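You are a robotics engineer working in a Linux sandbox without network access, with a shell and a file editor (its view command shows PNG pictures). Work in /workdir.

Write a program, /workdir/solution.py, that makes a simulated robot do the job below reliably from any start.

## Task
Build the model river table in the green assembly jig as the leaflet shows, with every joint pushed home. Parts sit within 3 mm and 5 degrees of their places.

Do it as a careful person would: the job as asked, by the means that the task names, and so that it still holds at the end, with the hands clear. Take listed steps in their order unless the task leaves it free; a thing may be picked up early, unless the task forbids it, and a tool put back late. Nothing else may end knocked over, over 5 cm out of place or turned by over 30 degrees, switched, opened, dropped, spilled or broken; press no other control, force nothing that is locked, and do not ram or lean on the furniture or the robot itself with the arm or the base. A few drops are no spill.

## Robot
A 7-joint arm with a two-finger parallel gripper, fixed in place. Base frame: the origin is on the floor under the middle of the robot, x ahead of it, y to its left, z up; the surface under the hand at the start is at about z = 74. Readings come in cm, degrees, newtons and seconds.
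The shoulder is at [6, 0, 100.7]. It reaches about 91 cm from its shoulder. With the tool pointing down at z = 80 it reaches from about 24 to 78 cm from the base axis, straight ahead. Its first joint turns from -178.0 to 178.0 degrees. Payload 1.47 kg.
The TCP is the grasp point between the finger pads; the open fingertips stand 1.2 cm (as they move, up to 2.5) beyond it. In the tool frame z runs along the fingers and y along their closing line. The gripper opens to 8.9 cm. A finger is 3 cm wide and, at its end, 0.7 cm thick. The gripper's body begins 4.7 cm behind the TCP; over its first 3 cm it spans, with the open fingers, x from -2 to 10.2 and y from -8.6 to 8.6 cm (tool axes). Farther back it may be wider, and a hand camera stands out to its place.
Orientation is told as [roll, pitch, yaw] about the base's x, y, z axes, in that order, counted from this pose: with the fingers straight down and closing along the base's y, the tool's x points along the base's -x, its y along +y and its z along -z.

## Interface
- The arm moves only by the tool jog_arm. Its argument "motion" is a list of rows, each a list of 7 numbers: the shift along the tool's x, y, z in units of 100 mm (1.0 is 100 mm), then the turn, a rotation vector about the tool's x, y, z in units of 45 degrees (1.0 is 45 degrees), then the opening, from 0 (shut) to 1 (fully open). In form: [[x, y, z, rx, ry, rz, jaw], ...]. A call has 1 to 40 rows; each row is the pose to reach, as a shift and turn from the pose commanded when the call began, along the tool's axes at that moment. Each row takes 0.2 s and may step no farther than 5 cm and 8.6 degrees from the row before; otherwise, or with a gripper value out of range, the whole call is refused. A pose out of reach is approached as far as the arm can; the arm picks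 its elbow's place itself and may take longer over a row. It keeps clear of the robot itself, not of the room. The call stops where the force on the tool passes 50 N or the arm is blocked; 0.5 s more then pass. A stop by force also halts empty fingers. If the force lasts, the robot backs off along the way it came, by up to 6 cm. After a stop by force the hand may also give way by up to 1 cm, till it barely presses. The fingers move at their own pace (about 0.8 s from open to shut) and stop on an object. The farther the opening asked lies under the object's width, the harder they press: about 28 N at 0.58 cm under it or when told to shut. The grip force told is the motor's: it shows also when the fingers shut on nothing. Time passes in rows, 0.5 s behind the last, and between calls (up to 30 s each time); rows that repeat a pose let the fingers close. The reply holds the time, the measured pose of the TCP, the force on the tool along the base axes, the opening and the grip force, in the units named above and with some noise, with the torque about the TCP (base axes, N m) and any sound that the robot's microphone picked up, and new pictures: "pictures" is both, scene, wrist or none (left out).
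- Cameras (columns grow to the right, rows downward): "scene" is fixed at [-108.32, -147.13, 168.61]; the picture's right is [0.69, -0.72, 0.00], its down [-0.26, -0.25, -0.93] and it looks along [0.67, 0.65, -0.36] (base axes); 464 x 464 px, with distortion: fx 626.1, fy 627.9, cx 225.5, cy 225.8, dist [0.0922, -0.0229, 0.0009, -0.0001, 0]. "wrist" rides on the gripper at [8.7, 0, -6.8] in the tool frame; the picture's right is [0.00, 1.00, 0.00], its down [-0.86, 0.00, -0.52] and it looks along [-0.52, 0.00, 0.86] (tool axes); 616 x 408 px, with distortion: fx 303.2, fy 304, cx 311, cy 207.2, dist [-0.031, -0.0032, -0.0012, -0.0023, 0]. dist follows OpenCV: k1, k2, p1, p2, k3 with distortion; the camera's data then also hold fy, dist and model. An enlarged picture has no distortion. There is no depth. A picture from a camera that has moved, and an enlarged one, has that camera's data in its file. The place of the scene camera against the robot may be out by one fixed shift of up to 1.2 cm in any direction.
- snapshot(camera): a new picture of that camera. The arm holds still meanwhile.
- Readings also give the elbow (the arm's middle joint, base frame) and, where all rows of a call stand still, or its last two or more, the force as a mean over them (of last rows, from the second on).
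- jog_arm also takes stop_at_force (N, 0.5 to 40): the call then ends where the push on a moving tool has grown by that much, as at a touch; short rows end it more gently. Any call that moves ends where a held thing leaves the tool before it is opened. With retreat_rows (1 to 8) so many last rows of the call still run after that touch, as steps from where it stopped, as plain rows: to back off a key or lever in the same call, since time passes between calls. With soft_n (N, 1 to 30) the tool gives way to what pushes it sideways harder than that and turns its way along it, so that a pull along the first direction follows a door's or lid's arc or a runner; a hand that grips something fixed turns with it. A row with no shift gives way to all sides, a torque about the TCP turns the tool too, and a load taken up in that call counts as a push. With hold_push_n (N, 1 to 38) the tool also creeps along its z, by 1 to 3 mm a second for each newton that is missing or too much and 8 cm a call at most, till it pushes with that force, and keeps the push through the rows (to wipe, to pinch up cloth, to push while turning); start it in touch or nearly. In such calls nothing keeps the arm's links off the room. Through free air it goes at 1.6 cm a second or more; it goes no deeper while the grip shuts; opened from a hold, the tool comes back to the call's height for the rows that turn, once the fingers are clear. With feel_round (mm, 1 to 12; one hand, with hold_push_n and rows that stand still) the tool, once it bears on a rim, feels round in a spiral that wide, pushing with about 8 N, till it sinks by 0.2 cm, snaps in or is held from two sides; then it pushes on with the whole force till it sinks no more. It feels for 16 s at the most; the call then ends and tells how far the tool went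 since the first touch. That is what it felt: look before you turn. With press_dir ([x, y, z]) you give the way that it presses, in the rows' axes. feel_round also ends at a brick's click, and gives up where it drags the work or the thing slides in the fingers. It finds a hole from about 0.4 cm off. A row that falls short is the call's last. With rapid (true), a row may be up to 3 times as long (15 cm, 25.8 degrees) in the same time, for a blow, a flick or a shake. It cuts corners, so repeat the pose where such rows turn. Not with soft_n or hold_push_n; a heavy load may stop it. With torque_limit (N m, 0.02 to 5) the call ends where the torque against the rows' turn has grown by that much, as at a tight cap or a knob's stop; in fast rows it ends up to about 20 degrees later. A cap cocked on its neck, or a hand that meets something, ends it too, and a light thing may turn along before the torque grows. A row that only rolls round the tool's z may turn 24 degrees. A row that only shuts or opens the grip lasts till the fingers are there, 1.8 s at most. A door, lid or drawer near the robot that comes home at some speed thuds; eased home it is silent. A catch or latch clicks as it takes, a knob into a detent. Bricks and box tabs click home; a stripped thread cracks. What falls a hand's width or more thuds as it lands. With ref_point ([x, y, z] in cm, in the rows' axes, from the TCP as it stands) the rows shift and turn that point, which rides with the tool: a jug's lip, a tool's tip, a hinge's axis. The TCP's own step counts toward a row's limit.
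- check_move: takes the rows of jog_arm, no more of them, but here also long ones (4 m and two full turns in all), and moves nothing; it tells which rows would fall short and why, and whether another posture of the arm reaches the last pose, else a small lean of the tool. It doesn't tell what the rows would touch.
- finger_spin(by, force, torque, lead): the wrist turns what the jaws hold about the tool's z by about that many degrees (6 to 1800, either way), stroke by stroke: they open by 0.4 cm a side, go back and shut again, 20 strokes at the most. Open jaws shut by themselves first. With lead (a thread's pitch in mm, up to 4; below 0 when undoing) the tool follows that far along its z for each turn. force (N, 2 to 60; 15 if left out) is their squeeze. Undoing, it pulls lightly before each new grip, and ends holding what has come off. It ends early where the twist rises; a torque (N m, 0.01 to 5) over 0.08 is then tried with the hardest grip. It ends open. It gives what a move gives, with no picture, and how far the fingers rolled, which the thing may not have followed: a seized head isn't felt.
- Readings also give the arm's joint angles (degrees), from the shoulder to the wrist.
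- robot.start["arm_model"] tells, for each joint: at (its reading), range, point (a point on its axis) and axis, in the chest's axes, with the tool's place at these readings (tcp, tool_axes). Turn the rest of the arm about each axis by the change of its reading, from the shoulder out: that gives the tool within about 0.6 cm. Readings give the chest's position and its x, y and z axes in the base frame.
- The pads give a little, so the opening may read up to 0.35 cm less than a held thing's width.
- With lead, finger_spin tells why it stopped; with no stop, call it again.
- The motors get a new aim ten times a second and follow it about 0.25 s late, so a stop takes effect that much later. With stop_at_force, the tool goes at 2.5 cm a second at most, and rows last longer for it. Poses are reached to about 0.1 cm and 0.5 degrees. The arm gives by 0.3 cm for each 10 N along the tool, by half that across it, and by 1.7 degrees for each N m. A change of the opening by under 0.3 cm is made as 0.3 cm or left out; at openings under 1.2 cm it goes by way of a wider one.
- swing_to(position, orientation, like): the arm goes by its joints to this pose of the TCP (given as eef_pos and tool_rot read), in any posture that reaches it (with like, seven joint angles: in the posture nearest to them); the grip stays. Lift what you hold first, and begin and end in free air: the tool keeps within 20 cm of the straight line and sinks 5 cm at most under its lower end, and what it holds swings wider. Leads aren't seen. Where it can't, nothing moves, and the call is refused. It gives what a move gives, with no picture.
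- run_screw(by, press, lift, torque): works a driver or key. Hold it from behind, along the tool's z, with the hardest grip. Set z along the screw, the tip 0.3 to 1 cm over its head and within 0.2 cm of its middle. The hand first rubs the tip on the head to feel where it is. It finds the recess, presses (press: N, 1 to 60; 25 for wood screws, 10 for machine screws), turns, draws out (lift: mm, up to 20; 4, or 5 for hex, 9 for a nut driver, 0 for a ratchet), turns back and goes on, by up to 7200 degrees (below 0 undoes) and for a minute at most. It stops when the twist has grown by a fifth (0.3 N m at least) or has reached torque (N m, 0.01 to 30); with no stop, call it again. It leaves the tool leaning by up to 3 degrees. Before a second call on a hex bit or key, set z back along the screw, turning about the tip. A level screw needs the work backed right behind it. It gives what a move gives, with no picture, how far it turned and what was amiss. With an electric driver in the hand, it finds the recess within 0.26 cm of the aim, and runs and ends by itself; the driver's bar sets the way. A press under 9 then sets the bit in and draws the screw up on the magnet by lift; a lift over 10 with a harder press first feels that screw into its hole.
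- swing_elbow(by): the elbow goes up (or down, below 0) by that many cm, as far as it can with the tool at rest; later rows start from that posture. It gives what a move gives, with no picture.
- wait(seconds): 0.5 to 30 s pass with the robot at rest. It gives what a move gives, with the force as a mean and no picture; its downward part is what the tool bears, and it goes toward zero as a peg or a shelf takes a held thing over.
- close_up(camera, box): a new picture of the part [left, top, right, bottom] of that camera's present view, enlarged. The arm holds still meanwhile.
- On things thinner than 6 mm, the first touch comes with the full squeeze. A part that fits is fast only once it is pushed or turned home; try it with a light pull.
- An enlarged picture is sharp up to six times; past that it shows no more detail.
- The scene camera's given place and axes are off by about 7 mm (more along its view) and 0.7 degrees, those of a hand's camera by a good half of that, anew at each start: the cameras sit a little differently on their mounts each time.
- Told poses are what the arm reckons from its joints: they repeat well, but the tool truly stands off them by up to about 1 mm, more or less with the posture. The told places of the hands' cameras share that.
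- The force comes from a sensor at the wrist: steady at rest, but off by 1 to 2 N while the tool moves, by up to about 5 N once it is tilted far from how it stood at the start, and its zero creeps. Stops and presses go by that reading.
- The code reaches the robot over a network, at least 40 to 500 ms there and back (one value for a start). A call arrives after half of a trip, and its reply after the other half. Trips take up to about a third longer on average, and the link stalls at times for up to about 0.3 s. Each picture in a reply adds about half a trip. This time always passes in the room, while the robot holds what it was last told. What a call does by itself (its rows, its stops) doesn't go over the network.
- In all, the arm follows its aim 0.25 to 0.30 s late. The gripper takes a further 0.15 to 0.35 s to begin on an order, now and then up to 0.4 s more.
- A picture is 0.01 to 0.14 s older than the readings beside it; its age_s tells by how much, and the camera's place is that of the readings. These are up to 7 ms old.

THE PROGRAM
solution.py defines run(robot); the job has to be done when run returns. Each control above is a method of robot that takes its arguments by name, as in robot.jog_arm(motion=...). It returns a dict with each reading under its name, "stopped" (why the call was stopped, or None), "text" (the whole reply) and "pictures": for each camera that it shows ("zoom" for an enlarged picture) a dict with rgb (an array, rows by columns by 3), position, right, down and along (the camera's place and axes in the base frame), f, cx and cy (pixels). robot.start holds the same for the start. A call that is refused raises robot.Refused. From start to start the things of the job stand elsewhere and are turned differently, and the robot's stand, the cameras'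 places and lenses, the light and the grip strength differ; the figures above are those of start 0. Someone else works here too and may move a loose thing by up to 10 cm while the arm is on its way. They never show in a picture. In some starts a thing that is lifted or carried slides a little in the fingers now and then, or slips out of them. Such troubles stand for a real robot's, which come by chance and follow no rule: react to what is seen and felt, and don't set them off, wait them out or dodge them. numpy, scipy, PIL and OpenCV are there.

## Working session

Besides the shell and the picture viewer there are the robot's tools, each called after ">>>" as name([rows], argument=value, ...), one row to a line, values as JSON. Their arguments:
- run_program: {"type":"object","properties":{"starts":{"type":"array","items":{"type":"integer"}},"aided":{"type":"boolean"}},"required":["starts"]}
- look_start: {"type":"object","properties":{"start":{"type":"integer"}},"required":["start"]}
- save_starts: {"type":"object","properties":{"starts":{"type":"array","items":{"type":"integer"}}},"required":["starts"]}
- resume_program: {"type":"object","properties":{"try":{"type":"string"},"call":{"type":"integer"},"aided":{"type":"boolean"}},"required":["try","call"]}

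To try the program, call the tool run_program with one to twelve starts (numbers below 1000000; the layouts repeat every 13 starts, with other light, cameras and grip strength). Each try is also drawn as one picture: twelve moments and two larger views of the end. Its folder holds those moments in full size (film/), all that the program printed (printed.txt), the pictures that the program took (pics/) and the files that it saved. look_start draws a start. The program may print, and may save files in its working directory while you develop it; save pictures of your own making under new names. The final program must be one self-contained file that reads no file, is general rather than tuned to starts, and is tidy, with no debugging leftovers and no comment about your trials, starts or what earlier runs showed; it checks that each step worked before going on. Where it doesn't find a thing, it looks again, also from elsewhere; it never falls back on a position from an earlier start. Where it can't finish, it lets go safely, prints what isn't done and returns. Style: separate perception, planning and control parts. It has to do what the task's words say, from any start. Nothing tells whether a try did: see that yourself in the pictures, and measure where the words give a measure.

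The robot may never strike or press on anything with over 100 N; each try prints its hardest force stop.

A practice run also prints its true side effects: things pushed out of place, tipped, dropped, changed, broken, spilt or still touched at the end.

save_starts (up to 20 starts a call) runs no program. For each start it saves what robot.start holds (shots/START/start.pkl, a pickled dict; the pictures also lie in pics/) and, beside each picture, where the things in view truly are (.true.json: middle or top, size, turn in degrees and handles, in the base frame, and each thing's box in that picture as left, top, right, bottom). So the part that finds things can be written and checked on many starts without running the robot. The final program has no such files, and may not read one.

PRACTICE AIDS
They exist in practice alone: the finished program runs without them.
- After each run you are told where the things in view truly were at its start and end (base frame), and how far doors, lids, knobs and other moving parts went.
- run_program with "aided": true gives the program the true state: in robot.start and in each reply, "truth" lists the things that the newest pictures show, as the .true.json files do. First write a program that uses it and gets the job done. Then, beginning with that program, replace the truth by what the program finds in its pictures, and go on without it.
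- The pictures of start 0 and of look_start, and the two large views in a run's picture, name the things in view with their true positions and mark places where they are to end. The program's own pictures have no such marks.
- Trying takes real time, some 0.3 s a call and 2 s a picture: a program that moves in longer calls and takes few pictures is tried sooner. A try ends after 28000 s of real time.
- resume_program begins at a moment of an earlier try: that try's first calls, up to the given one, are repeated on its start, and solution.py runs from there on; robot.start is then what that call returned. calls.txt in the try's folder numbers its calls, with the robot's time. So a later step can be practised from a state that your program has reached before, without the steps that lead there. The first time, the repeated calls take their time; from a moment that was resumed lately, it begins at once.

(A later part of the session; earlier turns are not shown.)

```bash
cd /workdir && cat src/30_locate.py src/40_kinematics.py
```

```text
# Leeways: how far a pose may be off along and about x, y and z; for a held part in the tool's axes.
ON_BENCH = (1.0, 1.0, 0.08, 0.1, 0.1, 6.0)
IN_SLOT = (0.5, 0.5, 0.05, 2.0, 2.0, 3.0)
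IN_PLACE = (0.15, 0.15, 0.15, 1.5, 1.5, 1.5)
ASKEW = (0.5, 0.5, 0.5, 5.0, 5.0, 4.0)
FIRM_IN_HAND = (0.06, 0.06, 0.04, 0.3, 0.2, 1.0)
SUNK_IN_HAND = (0.06, 0.06, 0.6, 0.3, 0.2, 1.0)
LOOSE_IN_HAND = (0.5, 0.1, 0.5, 0.5, 5.0, 1.5)
ANYHOW = (0.7, 0.7, 0.7, 12.0, 12.0, 12.0)


@dataclass(eq=False)
class Thing:
    kind: Kind
    pose: np.ndarray
    step: "Step" = None         # once it is fitted: its step of the leaflet,
    seat: np.ndarray = None     # and the pose that the leaflet gives it
    lost: bool = False          # it has left the pose and has to be looked for
    moves: int = 0              # how often it has been put somewhere else on the bench

    @property
    def boxes(self):
        return self.kind.shape.boxes.at(self.pose)

    @property
    def middle(self):
        return carry(self.pose, self.kind.shape.centre)


def occluding(others, thing):
    """The shapes and poses of those near enough to hide some of the thing."""
    return [(other.kind.shape, other.pose) for other in others if other is not thing and other.boxes.gap_to(thing.boxes, 12) < 12]


def refit(thing, shots, others, leeway, reach, about=None, guess=None):
    """Fits a thing first in the wide pictures, then in the enlarged ones."""
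    shape, occluders, guess = thing.kind.shape, occluding(others, thing), thing.pose if guess is None else guess
    wide, enlarged = ([shot for shot in shots if shot.enlarged is which] for which in (False, True))
    rough = fit_pose(shape, guess, wide, leeway, reach, occluders, about)
    fine = fit_pose(shape, guess, enlarged, leeway, 0.2, occluders, about, rough.pose)
    return fine if fine.seen > 0.3 * rough.seen else rough


def clearly_better(fit, other):
    return other.support < 0.8 * fit.support or other.weakest < 0.65 * fit.weakest or (fit.sound and not other.sound)


def fit_held(thing, tool, shots, others):
    """A held part's pose: where it was in the fingers, unless the pictures show that it has sunk or swung."""
    about = invert(thing.pose) @ tool
    best = refit(thing, shots, others, FIRM_IN_HAND, 0.2, about)
    for leeway, reach in ((SUNK_IN_HAND, 0.8), (LOOSE_IN_HAND, 0.2), (LOOSE_IN_HAND, 0.6)):
        fit = refit(thing, shots, others, leeway, reach, about, best.pose)
        best = fit if clearly_better(fit, best) else best
    if best.support < 0.55 or not best.sound:
        guesses = [tool @ shift(z=sunk) @ turn(y=swung) @ invert(about) for sunk in (0, 0.7, 1.4) for swung in (0, -5, 5, -11, 11, -20, 20)]
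        fit = max((refit(thing, shots, others, LOOSE_IN_HAND, 0.6, about, guess) for guess in guesses), key=lambda fit: fit.support)
        best = fit if clearly_better(fit, best) else best
    return best


def fit_in_place(thing, shots, others):
    """A fitted part's pose: where it was left, unless the pictures show it higher up or askew."""
    best = refit(thing, shots, others, IN_PLACE, 0.5)
    guesses = [shift(z=height) @ thing.seat for height in np.arange(0, thing.step.entry + 0.5, 0.6)]
    if best.support > 0.75:
        return best
    fit = max((refit(thing, shots, others, ASKEW, 0.7, guess=guess) for guess in guesses), key=lambda fit: fit.support)
    return fit if clearly_better(fit, best) else best


def on_bench(kind, attitude, point):
    """The pose in which a thing has this attitude and rests on the bench with its middle over the point."""
    corners, middle = carry(attitude, kind.shape.vertices), carry(attitude, kind.shape.centre)
    return shift(*(point[:2] - middle[:2]), BENCH - corners[:, 2].min()) @ attitude


def squared(kind, pose, distance, angle):
    """The pose flat on the bench that lies within this distance and angle of the given one, or None."""
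    axis = np.abs(pose[2, :3]).argmax()
    up = pose[:3, axis] * np.sign(pose[2, axis])
    tilt, middle = np.degrees(np.arccos(min(1.0, up[2]))), carry(pose, kind.shape.centre)
    flat = on_bench(kind, turn(*unit(np.cross(up, (0, 0, 1))) * tilt) @ pose, middle)
    return flat if tilt < angle and abs(carry(flat, kind.shape.centre)[2] - middle[2]) < distance else None


def fit_flat(thing, pose, shots, others, reach):
    """Fits a thing that rests on the bench, on the same face as in the pose."""
    return refit(thing, shots, others, ON_BENCH, reach, invert(pose) @ shift(*carry(pose, thing.kind.shape.centre)), pose)


def fit_loose(thing, shots, others):
    """A loose thing's pose, near the one it was last seen in."""
    flat = squared(thing.kind, thing.pose, 0.45, 2.5)
    if flat is not None:
        best = fit_flat(thing, flat, shots, others, 0.9)
    else:
        best = refit(thing, shots, others, IN_SLOT if thing.kind in (LEG, WEDGE) and thing.pose[2, 2] > 0.99 else IN_PLACE, 0.9)
    if best.sound and best.support > 0.7:
        return best
    fit = refit(thing, shots, others, ASKEW, 0.9)
    return fit if clearly_better(fit, best) else best


def alike(kind, first, second, distance, angle):
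    middle = shift(*kind.shape.centre)
    return any(np.less(difference(first @ middle, second @ turn(z=half) @ middle), (distance, angle)).all() for half in (0, 180)[:1 + kind.symmetric])


def fit_anyhow(thing, places, shots, others):
    """Fits of a part from each of the different likely places, as they are and laid flat; the best first."""
    kind, flats, askew = thing.kind, [], []
    for score, pose in places:
        if score > 0.7 * places[0][0]:
            for guesses, guess in ((flats, squared(kind, pose, 1.0, 40)), (askew, pose)):
                if guess is not None and not any(alike(kind, guess, other, 1.0, 18) for other in guesses):
                    guesses.append(guess)
    fits = [fit_flat(Thing(kind, guess), guess, shots, others, 0.9) for guess in flats[:8]]
    fits += [refit(Thing(kind, guess), shots, others, ANYHOW, 0.9) for guess in askew[:20]]
    return sorted((fit for fit in fits if carry(fit.pose, kind.shape.vertices)[:, 2].min() > BENCH - 0.3), key=lambda fit: -fit.support)


def identify(plan, wanted, known, leeway=ON_BENCH):
    """Finds up to the wanted number of each kind on the bench, apart from the known things."""
    candidates = []
    for kind, count in wanted.items():
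        rest = shift(z=BENCH - kind.shape.vertices[:, 2].min())
        for score, pose in plan.matches(kind, rest, 3 * count + 6 * (kind.material == "cherry")):
            if not overlaps(Thing(kind, pose), known):
                fit = fit_pose(kind.shape, pose, nearest_shots(plan.shots, pose[:3, 3], 2), leeway, 0.9)
                candidates.append((score * fit.support, Thing(kind, fit.pose)))
    found = []
    for merit, thing in sorted(candidates, key=lambda candidate: -candidate[0]):
        missing = wanted[thing.kind] - sum(other.kind is thing.kind for other in found)
        if merit > 0.22 and missing and not overlaps(thing, found):
            found.append(thing)
    return found


def overlaps(thing, others):
    return any(thing.boxes.gap_to(other.boxes) < -0.7 for other in others)


def find_leaflet(plan, jig):
    """The leaflet stands behind the jig; its lower edge is where white paper meets the bench."""
    layer = plan.layer("paper", BENCH)
    half, best = int(26 / plan.CELL), (0.0, None)
    behind = carry(invert(jig), np.dstack([plan.grid, np.zeros(layer.shape)]))
    allowed = (behind[..., 1] > 6) & (behind[..., 1] < 35) & (np.abs(behind[..., 0]) < 30)
    for angle in heading(jig[:3, 0]) + np.arange(-30, 31, 2):
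        def patch(*corners):
            mask = plan.outline([carry(turn(z=angle), box_corners(*corners))], half)
            return mask / mask.sum()
        kernel = (patch((-21, 0, 0), (21, 1.5, 0)) - 0.8 * patch((-21, -2, 0), (21, -0.3, 0))
                  - 0.1 * (patch((-24, 0, 0), (-21.5, 1.5, 0)) + patch((21.5, 0, 0), (24, 1.5, 0))))
        score = cv2.filter2D(layer, -1, kernel) * allowed
        cell = np.unravel_index(score.argmax(), score.shape)
        if score[cell] > best[0]:
            best = (score[cell], shift(*plan.grid[cell], BENCH) @ turn(z=angle))
    return [Thing(LEAFLET, best[1])] if best[0] > 0.2 else []


def find_clutter(plan, things):
    """Small boxes over whatever is neither bare bench nor one of the things."""
    grid = plan.grid[::4, ::4]
    points = np.c_[grid.reshape(-1, 2), np.full(grid[..., 0].size, BENCH)]
    known = Boxes.joined(thing.boxes for thing in things).grown(1.0)
    bare, looks = np.zeros(len(points)), np.zeros(len(points))
    for shot in plan.shots:
        seen = shot.sees(points)
        seen[seen] = ~known.hide(shot.eye, points[seen])
        bare[seen] += sample(likeness(shot, "bench", plan.tint), shot.project(points[seen])[0])
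        looks[seen] += 1
    odd = ndimage.binary_opening((bare < 0.3 * looks).reshape(grid.shape[:2]), np.ones((2, 2)))
    return Boxes.spanning([[point - (0.6, 0.6, 0), point + (0.6, 0.6, 2)] for point in points[odd.ravel()]])


HOLDER_SLOTS = [(LEG, -7.5, 90), (LEG, -2.5, 90), (WEDGE, 2.8, 0), (WEDGE, 7.2, 0)]


def holder_contents(shots, holder, tint):
    """The legs and wedges that stand in the slotted block; the red wedges tell its two ends apart."""
    def redness(pose):
        tops = carry(pose, [(x, 0, z) for kind, x, _ in HOLDER_SLOTS if kind is WEDGE for z in (3.0, 4.0, 5.0)])
        return sum(sample(likeness(shot, "padauk", tint), shot.project(tops)[0][None]).sum()
                   for shot in nearest_shots(shots, holder.middle, 3))
    holder.pose = max(holder.pose, holder.pose @ turn(z=180), key=redness)
    return [Thing(kind, holder.pose @ shift(x, 0, 0.8) @ turn(z=angle)) for kind, x, angle in HOLDER_SLOTS]


def screw_cross(shot, expected, tint):
    """The pixel at the middle of the cross in the screw head near the expected point, or None."""
    pixel, depth = shot.project(expected)
    radius = 0.35 * shot.focal[0] / depth
    colours = shot.colours()
    metal = ndimage.binary_fill_holes(colours[..., 0] - tint[0] > -0.05)
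    labels, _ = ndimage.label(ndimage.binary_opening(metal, iterations=max(1, int(0.15 * radius))))
    areas = np.bincount(labels.ravel()) / (np.pi * radius ** 2)
    heads = [labels == label for label in np.nonzero((areas > 0.4) & (areas < 1.8))[0] if label]
    heads = [head for head in heads if np.linalg.norm(ndimage.center_of_mass(head)[::-1] - pixel) < 4 * radius]
    if len(heads) != 1:
        return None
    brush = cv2.getStructuringElement(cv2.MORPH_ELLIPSE, (int(0.6 * radius) | 1,) * 2)
    grooves = cv2.morphologyEx(colours[..., 2], cv2.MORPH_BLACKHAT, brush)
    grooves *= ndimage.binary_erosion(heads[0], iterations=max(1, int(0.15 * radius)))
    if grooves.max() < 0.3:
        return None
    return np.array(ndimage.center_of_mass(np.clip((grooves / grooves.max() - 0.3) / 0.3, 0, 1))[::-1])


def calibrate(views, jig):
    """The error of the camera's mount and the jig's pose; each view is a list of (shot, screw, pixel) sightings.

    The told pose of each view is allowed a small error of its own.
    """
    def misses(unknowns):
        mount_error, screws = pose_of(unknowns[0]), carry(jig @ pose_of(unknowns[1]), JIG_SCREWS)
        errors = []
        for view, slip in zip(views, unknowns[2:]):
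            for shot, screw, pixel in view:
                local = carry(invert(shot.tool @ pose_of(slip) @ CAMERA_MOUNT @ mount_error), screws[screw])
                errors.append(local[:2] - local[2] * (pixel - shot.middle) / shot.focal)
        return np.array(errors)
    leeway = np.array([(0.4,) * 6, (2, 2, 0.15, 0.1, 0.1, 5)] + [(0.025, 0.025, 0.025, 0.03, 0.03, 0.03)] * len(views))
    scaled = np.zeros(leeway.size)
    for scale in (20, 3):
        scaled = least_squares(lambda x: np.r_[misses(x.reshape(-1, 6) * leeway).ravel() / 0.007, x], scaled, loss="cauchy", f_scale=scale).x
    unknowns = scaled.reshape(-1, 6) * leeway
    log("slips", unknowns[2:].std(0) * 10)
    return pose_of(unknowns[0]), jig @ pose_of(unknowns[1]), np.linalg.norm(misses(unknowns), axis=1)


# ======================================================================================
# Planning
# ======================================================================================

class Kinematics:
    """The arm's joints, with the elbow kept straight above the line to the hand."""
    STRAIGHTEST_ELBOW = 36

    def __init__(self, start):
        model = start["arm_model"]
        chest = make_pose(start["chest position"], np.transpose(start["chest axes"]))
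        self.reference, self.limits = np.array(model["at"]), np.array(model["range"])
        self.points, self.axes = carry(chest, model["point"]), unit(np.array(model["axis"]) @ chest[:3, :3].T)
        self.tool = chest @ make_pose(model["tcp"], np.transpose(model["tool_axes"]))
        self.shoulder = self.points[1]
        self.wrist = carry(invert(self.tool), self.points[5])
        self.stretch = np.linalg.norm(np.diff(self.points[[1, 3, 5]], axis=0), axis=1).sum()

    def forward(self, joints):
        """The tool's pose, and a point on and the direction of each joint's axis."""
        rotation, offset, points, axes = np.eye(3), np.zeros(3), [], []
        for point, axis, angle in zip(self.points, self.axes, np.radians(joints - self.reference)):
            points.append(rotation @ point + offset)
            axes.append(rotation @ axis)
            rotation = rotation @ cv2.Rodrigues(axis * angle)[0]
            offset = points[-1] - rotation @ point
        return make_pose(offset, rotation) @ self.tool, np.array(points), np.array(axes)

    def polar(self, pose):
        """Distance from and direction about the shoulder's upright axis."""
        out = pose[:2, 3] - self.shoulder[:2]
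        return np.linalg.norm(out), heading(out)

    def posture(self, pose):
        """Joint angles that reach the pose with room to spare at each joint, or None."""
        if np.linalg.norm(carry(pose, (0, 0, self.wrist[2])) - self.shoulder) > self.stretch + np.linalg.norm(self.wrist[:2]):
            return None
        azimuth = self.polar(pose)[1]
        joints = np.array([azimuth, 10, 0, 100, 0, 70, wrap(azimuth + 90 - heading(-pose[:3, 1]))])
        for _ in range(40):
            reached, points, axes = self.forward(joints)
            error = np.r_[(pose[:3, 3] - reached[:3, 3]) / 30, cv2.Rodrigues(pose[:3, :3] @ reached[:3, :3].T)[0].ravel()]
            if np.linalg.norm(error) < 5e-4:
                joints[6] = wrap(joints[6])
                spare = np.array([5, 5, 5, 5, 5, 5, 15])
                inside = (joints > self.limits[:, 0] + spare) & (joints < self.limits[:, 1] - spare)
                return joints if inside.all() and joints[3] > self.STRAIGHTEST_ELBOW else None
            jacobian = np.r_[np.cross(axes, reached[:3, 3] - points).T / 30, axes.T]
            jacobian[:, 2] = 0
            step = jacobian.T @ np.linalg.solve(jacobian @ jacobian.T + 1e-4 * np.eye(6), error)
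            joints = joints + np.degrees(step) * min(1, 0.4 / np.abs(step).max())
        return None

    def forearm(self, joints):
        _, points, axes = self.forward(joints)
        elbow, wrist = points[3], points[5]
        along = unit(wrist - elbow)
        side = unit(np.cross(along, np.cross(axes[3], along)))
        return Boxes((elbow + wrist) / 2, np.c_[along, side, np.cross(along, side)],
                     (np.linalg.norm(wrist - elbow) / 2 + 5, 6.5, 6))
```

```bash
cd /workdir && sed -n 1,300p src/45_plan.py
```

```text
@dataclass(frozen=True, eq=False)
class Step:
    """One part's place in the jig's frame: x to the right, y away from the robot."""
    kind: Kind
    seat: np.ndarray
    support: Kind               # what it is joined to
    joints: list                # where, in its own frame
    pads: list                  # points of its top on which it can be pressed home
    entry: float                # the height over its seat at which it meets its support
    overtravel: float = 0.2     # how far it is sent past its seat, to push it home
    push: float = 8.0           # with this force at the most
    spread: float = 0.0         # how far outward it is drawn once it is down, to leave the wedges something to pull in


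def leaflet_steps():
    def pair(kind, seat, *rest, **more):
        return [Step(kind, turn(z=half) @ seat, *rest, **more) for half in (0, 180)]

    def across(height):
        return shift(TRESTLE, 0, height) @ turn(z=90)

    def ends(x, z=0.0, y=0.0):
        return [(-x, y, z), (x, y, z)]
    return (pair(FOOT, across(0.0), JIG, ends(6), ends(3.2, 2.6), 0.6)
            + [Step(RAIL, shift(z=0.5), FOOT, ends(TRESTLE, 0.7), ends(TRESTLE, 2.05), 2.1)]
            + pair(LEG, across(1.25), FOOT, ends(2.1, 1.35), ends(2.1, 11.38), 1.35, spread=0.22)
            + [Step(STRETCHER, shift(z=5.55), LEG, ends(TRESTLE), ends(5.5, 2.2), 7.05)]
            + pair(WEDGE, shift(10.6, 0, 4.75) @ turn(y=3.4), STRETCHER, ends(0.5), [(0, 0, 5.2)], 3.0, overtravel=-0.15, push=4.0)
            + pair(BEARER, across(11.1), LEG, ends(2.1), ends(2.1, 1.6), 1.5, spread=0.06)
            + pair(WALNUT, shift(0, DOWEL, 12.7), BEARER, ends(TRESTLE), ends(TRESTLE, 1.6, -2.4), 1.6, overtravel=0.05, push=4.0)
            + [Step(RIVER, shift(z=12.7), WALNUT, ends(10, y=2.5) + ends(10, y=-2.5), ends(TRESTLE, 1.6), 1.6, overtravel=0.0)])


class World:
    """What is known of the things on the bench."""
    lean = 0.0                  # of the trestle about the jig's x; one walnut half alone tips it in its feet

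    def __init__(self):
        self.steps = leaflet_steps()
        self.things = []
        self.jig = None
        self.room = Boxes.spanning([[(-200, -200, 0), (200, 200, BENCH)]])
        self.clutter = Boxes.spanning([])
        self.area = None        # the outline within which the bench is known to be

    def parts(self):
        return [thing for thing in self.things if any(step.kind is thing.kind for step in self.steps)]

    def loose(self, kind):
        return [thing for thing in self.things if thing.kind is kind and thing.seat is None]

    def fitted(self, *kinds):
        """The fitted parts, or those of these kinds, in the leaflet's order."""
        return [thing for step in self.steps for thing in self.things if thing.step is step and thing.kind in (kinds or [thing.kind])]

    def open_steps(self):
        return [step for step in self.steps if all(thing.step is not step for thing in self.things)]

    def others(self, *left_out):
        return [thing for thing in self.things if thing not in left_out and not thing.lost]

    def obstacles(self, *left_out):
        return Boxes.joined([self.room] + [thing.boxes.grown(0.5 * (thing.kind is LEAFLET)) for thing in self.others(*left_out)])

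    def without(self, things):
        world = copy.copy(self)
        world.things = [thing for thing in self.things if thing not in things]
        return world

    def last_step(self, kind):
        return [step for step in self.open_steps() if step.kind is kind][-1]

    def before_fitting(self, thing):
        """The world as it will be if this part is the last of its kind to be fitted."""
        world, steps = self.without([]), self.open_steps()
        for step in steps[:steps.index(self.last_step(thing.kind))]:
            part, seat = next(other for other in world.loose(step.kind) if other is not thing), self.seats(step)[0]
            world.things[world.things.index(part)] = Thing(step.kind, seat, step, seat)
        return world

    def put(self, thing, pose):
        """A lost thing has been found; what stood in the slotted block has gone along with it."""
        if thing.kind is HOLDER:
            pose = min(pose, pose @ turn(z=180), key=lambda end: difference(thing.pose, end)[1])
            for part in self.loose(LEG) + self.loose(WEDGE):
                if part.boxes.gap_to(thing.boxes) < -0.5:
                    part.pose, part.lost = pose @ invert(thing.pose) @ part.pose, False
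        thing.pose, thing.lost = pose, False

    def loosen(self, thing):
        """A fitted part has left its seat: it is loose again, and so are the parts that went on after it."""
        fitted = self.fitted()
        for other in fitted[fitted.index(thing):]:
            if other is thing or other.kind is not thing.kind:
                other.step = other.seat = None

    def find_seated(self):
        """A loose part that already sits in the seat of a step that is due, with that step and seat."""
        steps = self.open_steps()
        for step in (step for step in steps if step.kind is steps[0].kind):
            for thing, seat in itertools.product(self.loose(step.kind), self.seats(step)):
                if is_home(Thing(thing.kind, thing.pose, step, seat)):
                    return thing, step, seat
        return None

    def set_bounds(self):
        """The bench is there between the things; behind the last of them may be a wall."""
        corners = np.concatenate([thing.boxes.corners() for thing in self.others()])
        self.area = ConvexHull(corners[:, :2]).equations
        back = carry(invert(self.jig.pose), corners)[:, 1].max() + 2
        self.room = Boxes.joined([self.room, Boxes.spanning([[(-200, back, -1), (200, back + 50, 150)]]).at(self.jig.pose)])

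    def on_bench(self, points):
        return (points[..., :2] @ self.area[:, :2].T + self.area[:, 2] < 0).all(-1)

    def frame(self, step):
        """The jig's frame, tipped with the trestle if the step's part goes along with that."""
        pivot = shift(0, -np.sign(self.lean), 1)
        return self.jig.pose @ pivot @ turn(x=0 if step.kind in (FOOT, RAIL) else self.lean) @ invert(pivot)

    def set_lean(self, lean):
        frames = [(thing, self.frame(thing.step)) for thing in self.fitted()]
        self.lean = lean
        for thing, before in frames:
            change = self.frame(thing.step) @ invert(before)
            thing.pose, thing.seat = change @ thing.pose, change @ thing.seat

    def seats(self, step):
        """The poses in which the step's part sits right."""
        return [self.frame(step) @ step.seat @ turn(z=half) for half in (0, 180)[:1 + step.kind.symmetric]]

    def displaced(self, kind, points):
        """Where these points of the drawing are, on the nearest fitted things of that kind."""
        fitted = [thing for thing in self.things if thing.kind is kind and thing.seat is not None]
        nearest = [min(fitted, key=lambda thing: np.linalg.norm(thing.middle - point)) for point in points]
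        return np.array([carry(thing.pose @ invert(thing.seat), point) for thing, point in zip(nearest, points)])

    def outward(self, step):
        """The direction from the jig's middle to the end at which the step's part goes."""
        return self.jig.pose[:3, 0] * np.sign(step.seat[0, 3])

    def target(self, step, seat, height=0.0):
        """The pose this high over the seat, shifted and turned on the level to suit where the supports are."""
        lift = shift(*self.frame(step)[:3, 2] * height)
        drawn = carry(lift @ self.frame(step) @ step.seat, step.joints)
        actual = self.displaced(step.support, drawn)
        if step.kind is WEDGE:
            actual += np.outer((self.displaced(LEG, drawn) - actual) @ self.outward(step), self.outward(step))
        a, b = (points[:, :2] - points[:, :2].mean(0) for points in (drawn, actual))
        angle = heading([(a * b).sum(), (a[:, 0] * b[:, 1] - a[:, 1] * b[:, 0]).sum()])
        return shift(*actual.mean(0)[:2]) @ turn(z=angle) @ shift(*-drawn.mean(0)[:2]) @ lift @ seat

    def way_in(self, step, seat, lowest):
        """The part's poses from over its joint down to the height `lowest`."""
        return [self.target(step, seat, height) for height in (step.entry + 1.0, step.entry + 0.35, lowest)]


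def misfit(thing):
    """How far a fitted part is from its seat: at its middle, in height at its worst joint, and in angle."""
    joints = carry(thing.pose, thing.step.joints) - carry(thing.seat, thing.step.joints)
    return (np.linalg.norm(thing.middle - carry(thing.seat, thing.kind.shape.centre)), joints[:, 2].max(),
            difference(thing.seat, thing.pose)[1])


def is_home(thing):
    distance, height, angle = misfit(thing)
    return distance < 0.35 + 0.15 * (thing.kind is WEDGE) and height < 0.25 and angle < 5


def shows_home(fit, thing):
    return fit.sound and is_home(Thing(thing.kind, fit.pose, thing.step, thing.seat))


def stands_proud(thing):
    """Whether a fitted part is in its joint, but not all the way down."""
    _, height, angle = misfit(thing)
    return 0.15 < height < thing.step.entry - 0.2 and angle < 12


def is_missing(fit):
    """Whether the pictures had a good view of a part's place and did not show it there."""
    return fit.seen > 8 and fit.support < 0.35


class Grip(NamedTuple):
    cost: float
    tool: np.ndarray                    # the tool's pose in the part's frame
    width: float
    settling: np.ndarray = np.eye(4)    # how the part moves, in its own frame, as the fingers shut

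    @property
    def shut(self):
        """The tool's pose in the part's frame once the part has settled."""
        return invert(self.settling) @ self.tool


def pinch(x, y, tip, width, yaw, lean=0.0):
    """The tool's pose with the fingers about (x, y), their lowest corner at the height `tip`."""
    raised = tip + 1.55 * abs(np.sin(np.radians(lean)))
    return shift(x, y, raised) @ turn(z=yaw) @ turn(y=lean) @ FINGERS_DOWN @ shift(z=-fingertip(width))


def walnut_span(x):
    """The middle and the width of a walnut half between the fingers at x."""
    width = 2.2 + DOWEL - 0.05 - RIVER_BANK(x + np.linspace(-1.5, 1.5, 7)).min()
    return 2.2 - width / 2, width


def grips(kind):
    """The ways to hold a part for fitting it, the best first. At yaw 0 the camera is towards -x."""
    found = []

    def add(places, tips, width, yaws, leans=(0,), y=0.0, cost=0):
        for (i, x), (j, tip), yaw, lean in itertools.product(enumerate(places), enumerate(tips), yaws, leans):
            along = x * np.sign(np.cos(np.radians(yaw))) if kind.symmetric else x
            found.append(Grip(cost + i + j + abs(lean) / 5, pinch(along, y, tip, width, yaw, lean), width))
    if kind is FOOT:
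        add((0, -2, 2), (0.7, 1.1), 2.6, (0, 180))
    elif kind is RAIL:
        add((-3.5, -2, 0, 2, 3.5), (0.5, 1.05), 1.6, (0, 180))
    elif kind is LEG:
        add((0,), (9.98,), 5.6, (90, 270), (0, -8, 8, -14, 14))
    elif kind is STRETCHER:
        add((-2.5, 0, 2.5), (0.6, 1.05), 2.4, (0, 180))
    elif kind is WEDGE:
        add((-1.05, 1.05), (3.6,), 0.7, (0, 180), (0, -8, 8, -15, 15))
    elif kind is BEARER:
        add((0, -2, 2), (0.25, 0.6, 1.03), 2.6, (0, 180))
    elif kind is WALNUT:
        for x, cost in ((2.8, 0), (-6.0, 2)):
            middle, width = walnut_span(x)
            add((x,), (0.25, 0.6, 1.03), width, (180, 0), y=middle, cost=cost)
    elif kind is RIVER:
        add((0,), (0.7, 1.03), 4.26, (11, 191))
    return sorted(found, key=lambda grip: grip.cost)


def release_height(step, tool, width):
    """How far over its seat a part has to be let go, because the fingers can't follow it."""
    return 1.75 - (tool[2, 3] - fingertip(width)) if step.kind is RIVER else 0.0


class Handle(NamedTuple):
    """A box between two opposite faces of a part; the frame's y runs across them."""
    frame: np.ndarray
    size: tuple


def handles(kind):
    def bar(places, width, height, y=0.0):
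        frames = [shift(x, y, height / 2) for x in places]
        return [handle for frame in frames for handle in (Handle(frame, (1.6, width, height)), Handle(frame @ turn(x=90), (1.6, height, width)))]
    if kind is FOOT:
        return bar((-2.2, 2.2), 2.6, 2.6) + [Handle(shift(x, 0, height / 2), (1.6, 2.6, height)) for x, height in ((0, 2.6), (-4.4, 2.2), (4.4, 2.2))]
    if kind is RAIL:
        return bar((0, -3.5, 3.5, -6.5, 6.5), 1.6, 2.05)
    if kind is STRETCHER:
        return bar((0, -3.5, 3.5, -7, 7), 2.4, 2.2)
    if kind is BEARER:
        return bar((0, -2.5, 2.5), 2.6, 1.6) + [Handle(shift(x, 0, 0.8), (1.6, 2.6, 1.6)) for x in (-5, 5)]
    if kind is WALNUT:
        return [handle for x in (2.8, -6, 6) for handle in bar((x,), walnut_span(x)[1], 1.6, walnut_span(x)[0])]
    if kind is RIVER:
        return [Handle(turn(z=11) @ frame, size) for frame, size in bar((0,), 4.26, 1.6)]
    if kind is LEG:
        return ([Handle(shift(z=z) @ turn(z=90), (1.2, 5.6, 1.55)) for z in (10.6, 3.6, 2.0)]
                + [Handle(shift(x, 0, 8.8), (2.4, 1.2, 2.0)) for x in (-3.1, 3.1)] + [Handle(shift(z=2.8), (5.6, 1.2, 3.0))])
    return ([Handle(shift(z=z) @ turn(z=90), (0.7, 1 + 0.135 * z, 1.6)) for z in (3.9, 2.6, 0.9)]
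            + [Handle(shift(z=3.9), (1.52, 0.7, 2.6)), Handle(shift(z=2.6) @ turn(x=90), (1.0, 5.2, 0.7))])


# The attitudes in which a part stands on the bench, each with the number of times that it has to be
# taken and tipped over by a quarter turn to get it upright. A long part goes by way of standing on end.
LONG_RESTS = [(0, turn()), (1, turn(y=90)), (1, turn(y=-90)), (2, turn(x=90)), (2, turn(x=-90)), (2, turn(x=180))]
TALL_RESTS = {kind: [(0, turn()), (1, turn(x=90)), (1, turn(x=-90)), (1, turn(y=90 - taper)), (1, turn(y=taper - 90))]
              for kind, taper in ((LEG, 11.8), (WEDGE, 3.85))}


def rests(kind, tool):
    """The rests in which a part can be set down, with the tool at this pose in its frame; the best first."""
    return [(tips, attitude) for tips, attitude in TALL_RESTS.get(kind, LONG_RESTS) if attitude[2] @ tool[:, 2] < -0.6]


def clasps_from_above(kind, pose, askew):
    """Grips on the handles of a part in this pose, with the hand leaning and, if allowed, turned and rolled askew."""
    back, centre = invert(pose), carry(pose, kind.shape.centre)
    skews, rolls = ((0, -12, 12, -24, 24, -36, 36), (0, -8, 8, -16, 16)) if askew else ((0,), (0,))
    for handle in handles(kind):
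        frame, width = pose @ handle.frame, handle.size[1]
        middle, across = frame[:3, 3], frame[:3, 1]
        if abs(across[2]) > 0.6:
            continue
        top = middle[2] + np.abs(frame[2, :3]) @ (handle.size[0], 0, handle.size[2]) / 2
        lever = np.linalg.norm(np.cross(middle - centre, across))
        for half, skew, roll in itertools.product((0, 180), skews, rolls):
            square = turn(z=heading(across) - 90) @ turn(x=np.degrees(np.arcsin(across[2]))) @ turn(z=half)
            closing = turn(z=skew) @ square @ turn(x=roll)
            settling = back @ shift(*middle) @ closing @ invert(square) @ shift(*-middle) @ pose
            for lean in (0, -12, 12, -22, 22, -32, 32, -42, 42, -48, 48, -52, 52):
                attitude = closing @ turn(y=lean)
```

```bash
cd /workdir && sed -n 300,561p src/45_plan.py
```

```text
                attitude = closing @ turn(y=lean)
                reached = rests(kind, back @ square @ turn(y=lean) @ FINGERS_DOWN)
                corners = carry(attitude, [[(x, y * width / 2, 0) for x in (-1.55, 1.55)] for y in (-1, 1)])
                contact = carry(attitude, (np.clip(lean / 20, -1, 1), 0, 0))
                tool = shift(*(middle - contact)[:2], top - corners[..., 2].min(1).max()) @ attitude @ FINGERS_DOWN @ shift(z=-fingertip(width))
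                for rank, depth in enumerate((1.9, 1.3, 0.98, 0.75, 0.48) if reached else ()):
                    cost = 30 * reached[0][0] + abs(lean) / 15 + abs(skew) / 10 + abs(roll) / 5 + lever / 3 + rank
                    yield Grip(cost, back @ shift(z=-depth) @ tool, width, settling)


def clasps(thing, askew=True):
    """Ways to take a part only to move it: first those that get it nearest to upright, and of them the least askew."""
    found = list(clasps_from_above(thing.kind, thing.pose, askew))
    if thing.pose[2, 2] < 0.5 and thing.kind not in TALL_RESTS:
        found += [grip for grip in clasps_from_above(thing.kind, np.eye(4), False) if thing.pose[2] @ grip.tool[:, 2] < -0.6]
    return sorted(found, key=lambda grip: grip.cost)


def lowest_point(boxes):
    return (boxes.centres[:, 2] - (np.abs(boxes.axes[:, 2]) * boxes.halves).sum(1)).min()


def view_pose(point, distance, yaw, pitch):
    """The tool's pose from which the camera has the point a little above the picture's middle."""
    attitude = turn(z=yaw) @ turn(y=pitch) @ FINGERS_DOWN
    seen = carry(attitude @ CAMERA_MOUNT, distance * unit(np.array([0, -0.08, 1])))
    return shift(*(point - seen)) @ attitude


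def backed(tool, distance):
    return tool @ shift(z=-distance)


class Planner:
    """Checks poses and ways for reach and for room."""
    LOW_THINGS = Boxes.spanning([[(-200, -200, 0), (200, 200, BENCH + 2.5)]])

    def __init__(self, kinematics, world):
        self.kinematics, self.world = kinematics, world

    def room(self, tool, gap, obstacles, load=None, joints=None):
        """The least gap between the obstacles and the arm with its load; below 0 if out of reach."""
        joints = self.kinematics.posture(tool) if joints is None else joints
        if joints is None:
            return -10.0
        carried = Boxes.joined([hand_boxes(gap)] + ([load] if load else []))
        return Boxes.joined([carried.at(tool), self.kinematics.forearm(joints)]).gap_to(obstacles)

    def opening(self, tool, width, obstacles, slacks, margin=0.08):
        """The widest opening with which the hand can come down to the pose, or leave it; or None."""
        if self.room(tool, width, obstacles) < margin:
            return None
        for slack in slacks:
            gap = min(FULL_GAP, width + 2 * slack)
            if all(self.room(backed(tool, back), gap, obstacles) > margin for back in (0, 2, 4)):
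                return gap
        return None

    def raised(self, tool, height, inward=0.0):
        """The pose at that height, drawn towards the shoulder as far as asked or as the reach needs."""
        radius, azimuth = self.kinematics.polar(tool)
        for pull in np.r_[inward + np.array([0, 1, 2, 4, 7, 11, 16]), -2, -4]:
            pose = turn(z=azimuth) @ shift(x=-min(pull, max(radius - 28, 0))) @ turn(z=-azimuth) @ tool
            pose[2, 3] = max(height, tool[2, 3])
            joints = self.kinematics.posture(pose)
            if joints is not None:
                return pose, joints
        return None

    def is_clear(self, start, end, gap, obstacles, load):
        """Whether the straight way keeps clear of the obstacles, or at least comes no nearer than its start."""
        margin = min(0.5, self.room(start, gap, obstacles, load) - 0.1)
        return all(self.room(pose, gap, obstacles, load) >= margin for pose in between(start, end, 1.0))

    def overhead(self, pose):
        """An easy pose high over the bench, in the same direction from the shoulder."""
        azimuth = self.kinematics.polar(pose)[1]
        return shift(*self.kinematics.shoulder[:2]) @ turn(z=azimuth) @ shift(42, 0, BENCH + 42) @ turn(z=180) @ FINGERS_DOWN

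    def way_down(self, goal, gap, obstacles, load=None, step=3.0):
        """A route to the goal from overhead, at the last along the fingers if need be; or None."""
        for pose in (backed(goal, distance) for distance in (0, 5, 10)):
            if self.is_clear(goal, pose, gap, obstacles, load) and (arch := self.arch(self.overhead(goal), pose, gap, obstacles, load, step)):
                return [self.overhead(goal)] + arch[0], arch[1] + between(pose, goal, 1.0)
        return None

    def route(self, start, goal, gap, obstacles, load=None, step=3.0):
        """Poses from the start to over the goal, and poses down to the goal; or None."""
        if direct := self.arch(start, goal, gap, obstacles, load, step):
            return direct
        forth = self.way_down(goal, gap, obstacles, load, step)
        back = forth and self.way_down(start, gap, obstacles, load, step)
        over = back and self.arch(back[0][0], forth[0][0], gap, obstacles, load, step)
        return over and ((back[0] + back[1])[::-1] + over[0] + over[1] + forth[0], forth[1])

    def arch(self, start, goal, gap, obstacles, load, step):
        """A route straight up, across as low as there is room for, and straight down."""
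        lowest, underneath = min(start[2, 3], goal[2, 3]), Boxes.joined([obstacles, self.LOW_THINGS])
        for rise, inward in itertools.product((0, 2, 4, 7, 10, 14, 19, 25, 32, 40), (0, 8, 18)):
            first, second = (self.raised(pose, lowest + rise, inward) for pose in (start, goal))
            if first is None or second is None:
                continue
            across = self.sweep(first[1], second[1], step)
            if (all(self.room(pose, gap, underneath, load, joints) >= 1.5 for pose, joints in across[::-1])
                    and self.is_clear(start, first[0], gap, obstacles, load) and self.is_clear(goal, second[0], gap, obstacles, load)):
                return (between(start, first[0], step) + [pose for pose, _ in across[1:-1]] + [second[0]],
                        between(second[0], goal, step))
        return None

    def sweep(self, first, second, step):
        """Poses and joints on the even way between two postures, no step longer than asked."""
        count = int(np.abs(second - first).max() / 7) + 2
        while True:
            postures = np.linspace(first, second, count)
            poses = [self.kinematics.forward(joints)[0] for joints in postures]
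            longest = np.max([np.divide(difference(a, b), (step, 7.5)) for a, b in zip(poses, poses[1:])])
            if longest <= 1:
                return list(zip(poses, postures))
            count = int(count * longest) + 1

    def viewpoint(self, point, distance, pitch, facing):
        """A view pose with room, looking as nearly as can be along the heading `facing`; or None."""
        obstacles = self.world.obstacles()
        for farther, offset in itertools.product((1, 1.3), (0, 20, -20, 45, -45, 70, -70)):
            pose = view_pose(point, distance * farther, facing + offset, pitch)
            if self.room(pose, FULL_GAP, obstacles) > 1.5:
                return pose
        return None

    def best_views(self, thing, count):
        """View poses from different sides, from which most of a part's edges can be seen."""
        shape, obstacles, views = thing.kind.shape, self.world.obstacles(), []
        points, occluders = carry(thing.pose, shape.points[::3]), [(shape, thing.pose)] + occluding(self.world.others(), thing)
        for facing, pitch in itertools.product(range(0, 360, 20), (5, -12, -27, -42)):
            poses = (view_pose(thing.middle, distance + 0.4 * shape.size.max(), facing, pitch) for distance in (15, 21))
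            pose = next((pose for pose in poses if self.room(pose, FULL_GAP, obstacles) > 1.5), None)
            if pose is not None:
                views.append((in_sight((pose @ CAMERA_MOUNT)[:3, 3], points, occluders).sum(), facing, pose))
        chosen = {}
        for _, facing, pose in sorted(views, key=lambda view: -view[0]):
            if len(chosen) < count and all(abs(wrap(facing - other)) > 55 for other in chosen):
                chosen[facing] = pose
        return list(chosen.values())

    def can_fetch(self, thing, grip, opening, obstacles):
        """Whether the hand can come down to this grip, and then lift the part and carry it off."""
        tool, load = thing.pose @ grip.tool, thing.kind.shape.boxes.at(invert(grip.shut))
        lifted = shift(z=2.0) @ tool
        return (self.is_clear(tool, lifted, grip.width, obstacles, load) and self.way_down(lifted, grip.width, obstacles, load)
                and self.way_down(backed(tool, 4), opening, Boxes.joined([obstacles, thing.boxes])))

    def choose_grip(self, thing, step):
        """A grip, its opening, and the seat, that leave room both where the part lies and where it goes."""
        obstacles = self.world.obstacles(thing)
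        for grip in grips(thing.kind):
            tool = thing.pose @ grip.tool
            opening = tool[2, 2] < -0.6 and self.opening(tool, grip.width, obstacles, (0.8, 0.5, 0.25))
            seats = [seat for seat in self.world.seats(step) if opening and self.can_fit(step, seat, grip.tool, grip.width, obstacles)]
            if seats and self.can_fetch(thing, grip, opening, obstacles):
                return grip, opening, min(seats, key=lambda seat: abs(self.kinematics.posture(seat @ grip.tool)[6]))
        return None

    def can_fit(self, step, seat, tool, width, obstacles, margin=0.08):
        """Whether a part can be taken to its seat and let go, with the tool at this pose in the part's frame."""
        last = shift(z=release_height(step, tool, width)) @ seat @ tool
        return (self.opening(last, width, obstacles, (0.3,), margin) is not None
                and self.room(shift(z=step.entry + 2) @ seat @ tool, width, obstacles) > margin)

    def choose_clasp(self, thing, choices=None):
        """A grip and its opening by which a part can be lifted and taken away."""
        shape, obstacles = thing.kind.shape, self.world.obstacles(thing)
        neighbours = Boxes.joined(other.boxes for other in self.world.others(thing))
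        least, dead_ends = min(0.3, thing.boxes.gap_to(neighbours) - 0.01), []
        for grip in clasps(thing) if choices is None else choices:
            tool, hand, load = thing.pose @ grip.tool, hand_boxes(grip.width), shape.boxes.at(invert(grip.shut))
            rest = on_bench(thing.kind, rests(thing.kind, grip.shut)[0][1], thing.middle)
            if (min(lowest_point(hand.at(tool)), lowest_point(hand.at(rest @ grip.shut))) < BENCH + 0.2
                    or hand.at(tool).gap_to(obstacles) < 0.2 or hand_boxes(grip.width + 0.6).gap_to(load) < 0.03
                    or load.at(tool).gap_to(neighbours) < least or self.room(tool, grip.width, obstacles) < 0.2):
                continue
            free = [gap for gap in np.arange(grip.width, FULL_GAP, 0.2) if hand_boxes(gap).at(tool).gap_to(thing.boxes) > 0.05]
            opening = free and self.opening(tool, free[0], obstacles, (0.6, 0.3))
            if opening and all(difference(tool, other)[1] > 9 for other in dead_ends):
                if self.can_fetch(thing, grip, opening, obstacles):
                    return grip, opening
                dead_ends.append(tool)
        return None

    def can_take(self, thing):
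        return bool(self.choose_grip(thing, self.world.last_step(thing.kind)) or self.choose_clasp(thing))

    def within(self, world):
        return Planner(self.kinematics, world)

    def hemmed_in(self):
        """A part beside the jig that can be moved now, but could not be taken for its step once the table has grown."""
        world = self.world
        for thing in world.parts():
            if thing.seat is None and thing.moves < 2 and thing.boxes.gap_to(world.jig.boxes, 10) < 10:
                later = self.within(world.before_fitting(thing))
                if not later.choose_grip(thing, world.last_step(thing.kind)) and self.choose_clasp(thing):
                    return thing
        return None

    def in_the_way(self, thing):
        """A loose part that can be moved and that, alone or with others nearer, keeps the hand from this one."""
        near = sorted((other for other in self.world.parts() if other.seat is None and other is not thing),
                      key=lambda other: other.boxes.gap_to(thing.boxes, 30))[:5]
        for count in range(1, len(near) + 1):
            if self.within(self.world.without(near[:count])).can_take(thing):
                return next((other for other in near[:count][::-1] if self.choose_clasp(other)), None)
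        return None

    def free_spots(self, thing, attitude, away_from):
        """Poses on the bench with room all round for a part in this attitude; the nearest first."""
        world, shoulder = self.world, self.kinematics.shoulder[:2]
        around = Boxes.joined([world.clutter] + [other.boxes for other in world.others(thing)] + [other.boxes.grown(20) for other in away_from])
        grid = np.array(list(itertools.product(np.arange(-65, 66, 2.5), repeat=2))) + shoulder
        radii = np.linalg.norm(grid - shoulder, axis=1)
        grid = grid[world.on_bench(grid) & (radii > 30) & (radii < 64)]
        grid = grid[np.argsort(np.linalg.norm(grid - thing.middle[:2], axis=1))]
        change = thing.pose @ invert(attitude)
        nearest = heading([change[0, 0] + change[1, 1], change[1, 0] - change[0, 1]])
        tall = np.ptp(carry(attitude, thing.kind.shape.vertices)[:, 2]) > 4
        for margin, point in itertools.product((10, 6, 3, 1.5)[0 if tall else 2:], grid):
            if Boxes.spanning([[(*point, BENCH), (*point, BENCH + 1)]]).gap_to(around, margin) >= margin:
                for angle in (0, 30, -30, 60, -60, 90, -90, 135, -135, 180):
                    pose = on_bench(thing.kind, turn(z=nearest + angle) @ attitude, point)
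                    boxes = thing.kind.shape.boxes.at(pose)
                    if world.on_bench(boxes.corners()).all() and boxes.gap_to(around, margin) >= margin:
                        yield pose

    def choose_spot(self, thing, hold, width, away_from=()):
        """A free place for the held part, where it can be taken for its step, or else be tipped further towards upright."""
        kind, world, held = thing.kind, self.world, Grip(0, invert(hold), width)
        obstacles = world.obstacles(thing)
        now, later = self.within(world.without([thing])), self.within(world.before_fitting(thing).without([thing]))
        for tips, attitude in rests(kind, held.tool):
            lying = Thing(kind, on_bench(kind, attitude, thing.middle))
            if lowest_point(hand_boxes(width).at(lying.pose @ held.tool)) < BENCH + 0.1:
                continue
            onward = [grip for grip in clasps(lying, askew=False) if rests(kind, grip.shut)[0][0] < tips]
            for placed in (Thing(kind, pose) for pose in self.free_spots(thing, attitude, away_from)):
                opening = self.opening(placed.pose @ held.tool, width, obstacles, (0.9,))
                if (opening and (now.choose_clasp(placed, onward) if tips else later.choose_grip(placed, world.last_step(kind)))
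                        and self.can_fetch(placed, held, opening, obstacles)):
                    return placed.pose
        return None

    def choose_press(self, thing, point):
        """The pose in which the shut fingers touch a fitted part at this point of its top; or None."""
        obstacles, base = self.world.obstacles(thing), heading(thing.pose[:3, 0])
        for offset, lean, yaw in itertools.product((0, -0.6, 0.6, -1.2, 1.2, -1.7, 1.7), (0, -6, 6), (0, 180, 90, 270)):
            tool = shift(*point) @ turn(z=base + yaw) @ pinch(offset, 0, 0, 0, 0, lean)
            if all(self.room(shift(z=height) @ tool, 0, obstacles) > 0.03 for height in (0.1, 1.5, 3, 5)):
                return tool
        return None


def resting(pose):
    """The pose of a part that stands upright on the bench, at the place and heading of the given one."""
    return shift(*pose[:2, 3], BENCH) @ turn(z=heading(pose[:3, 0]))
```

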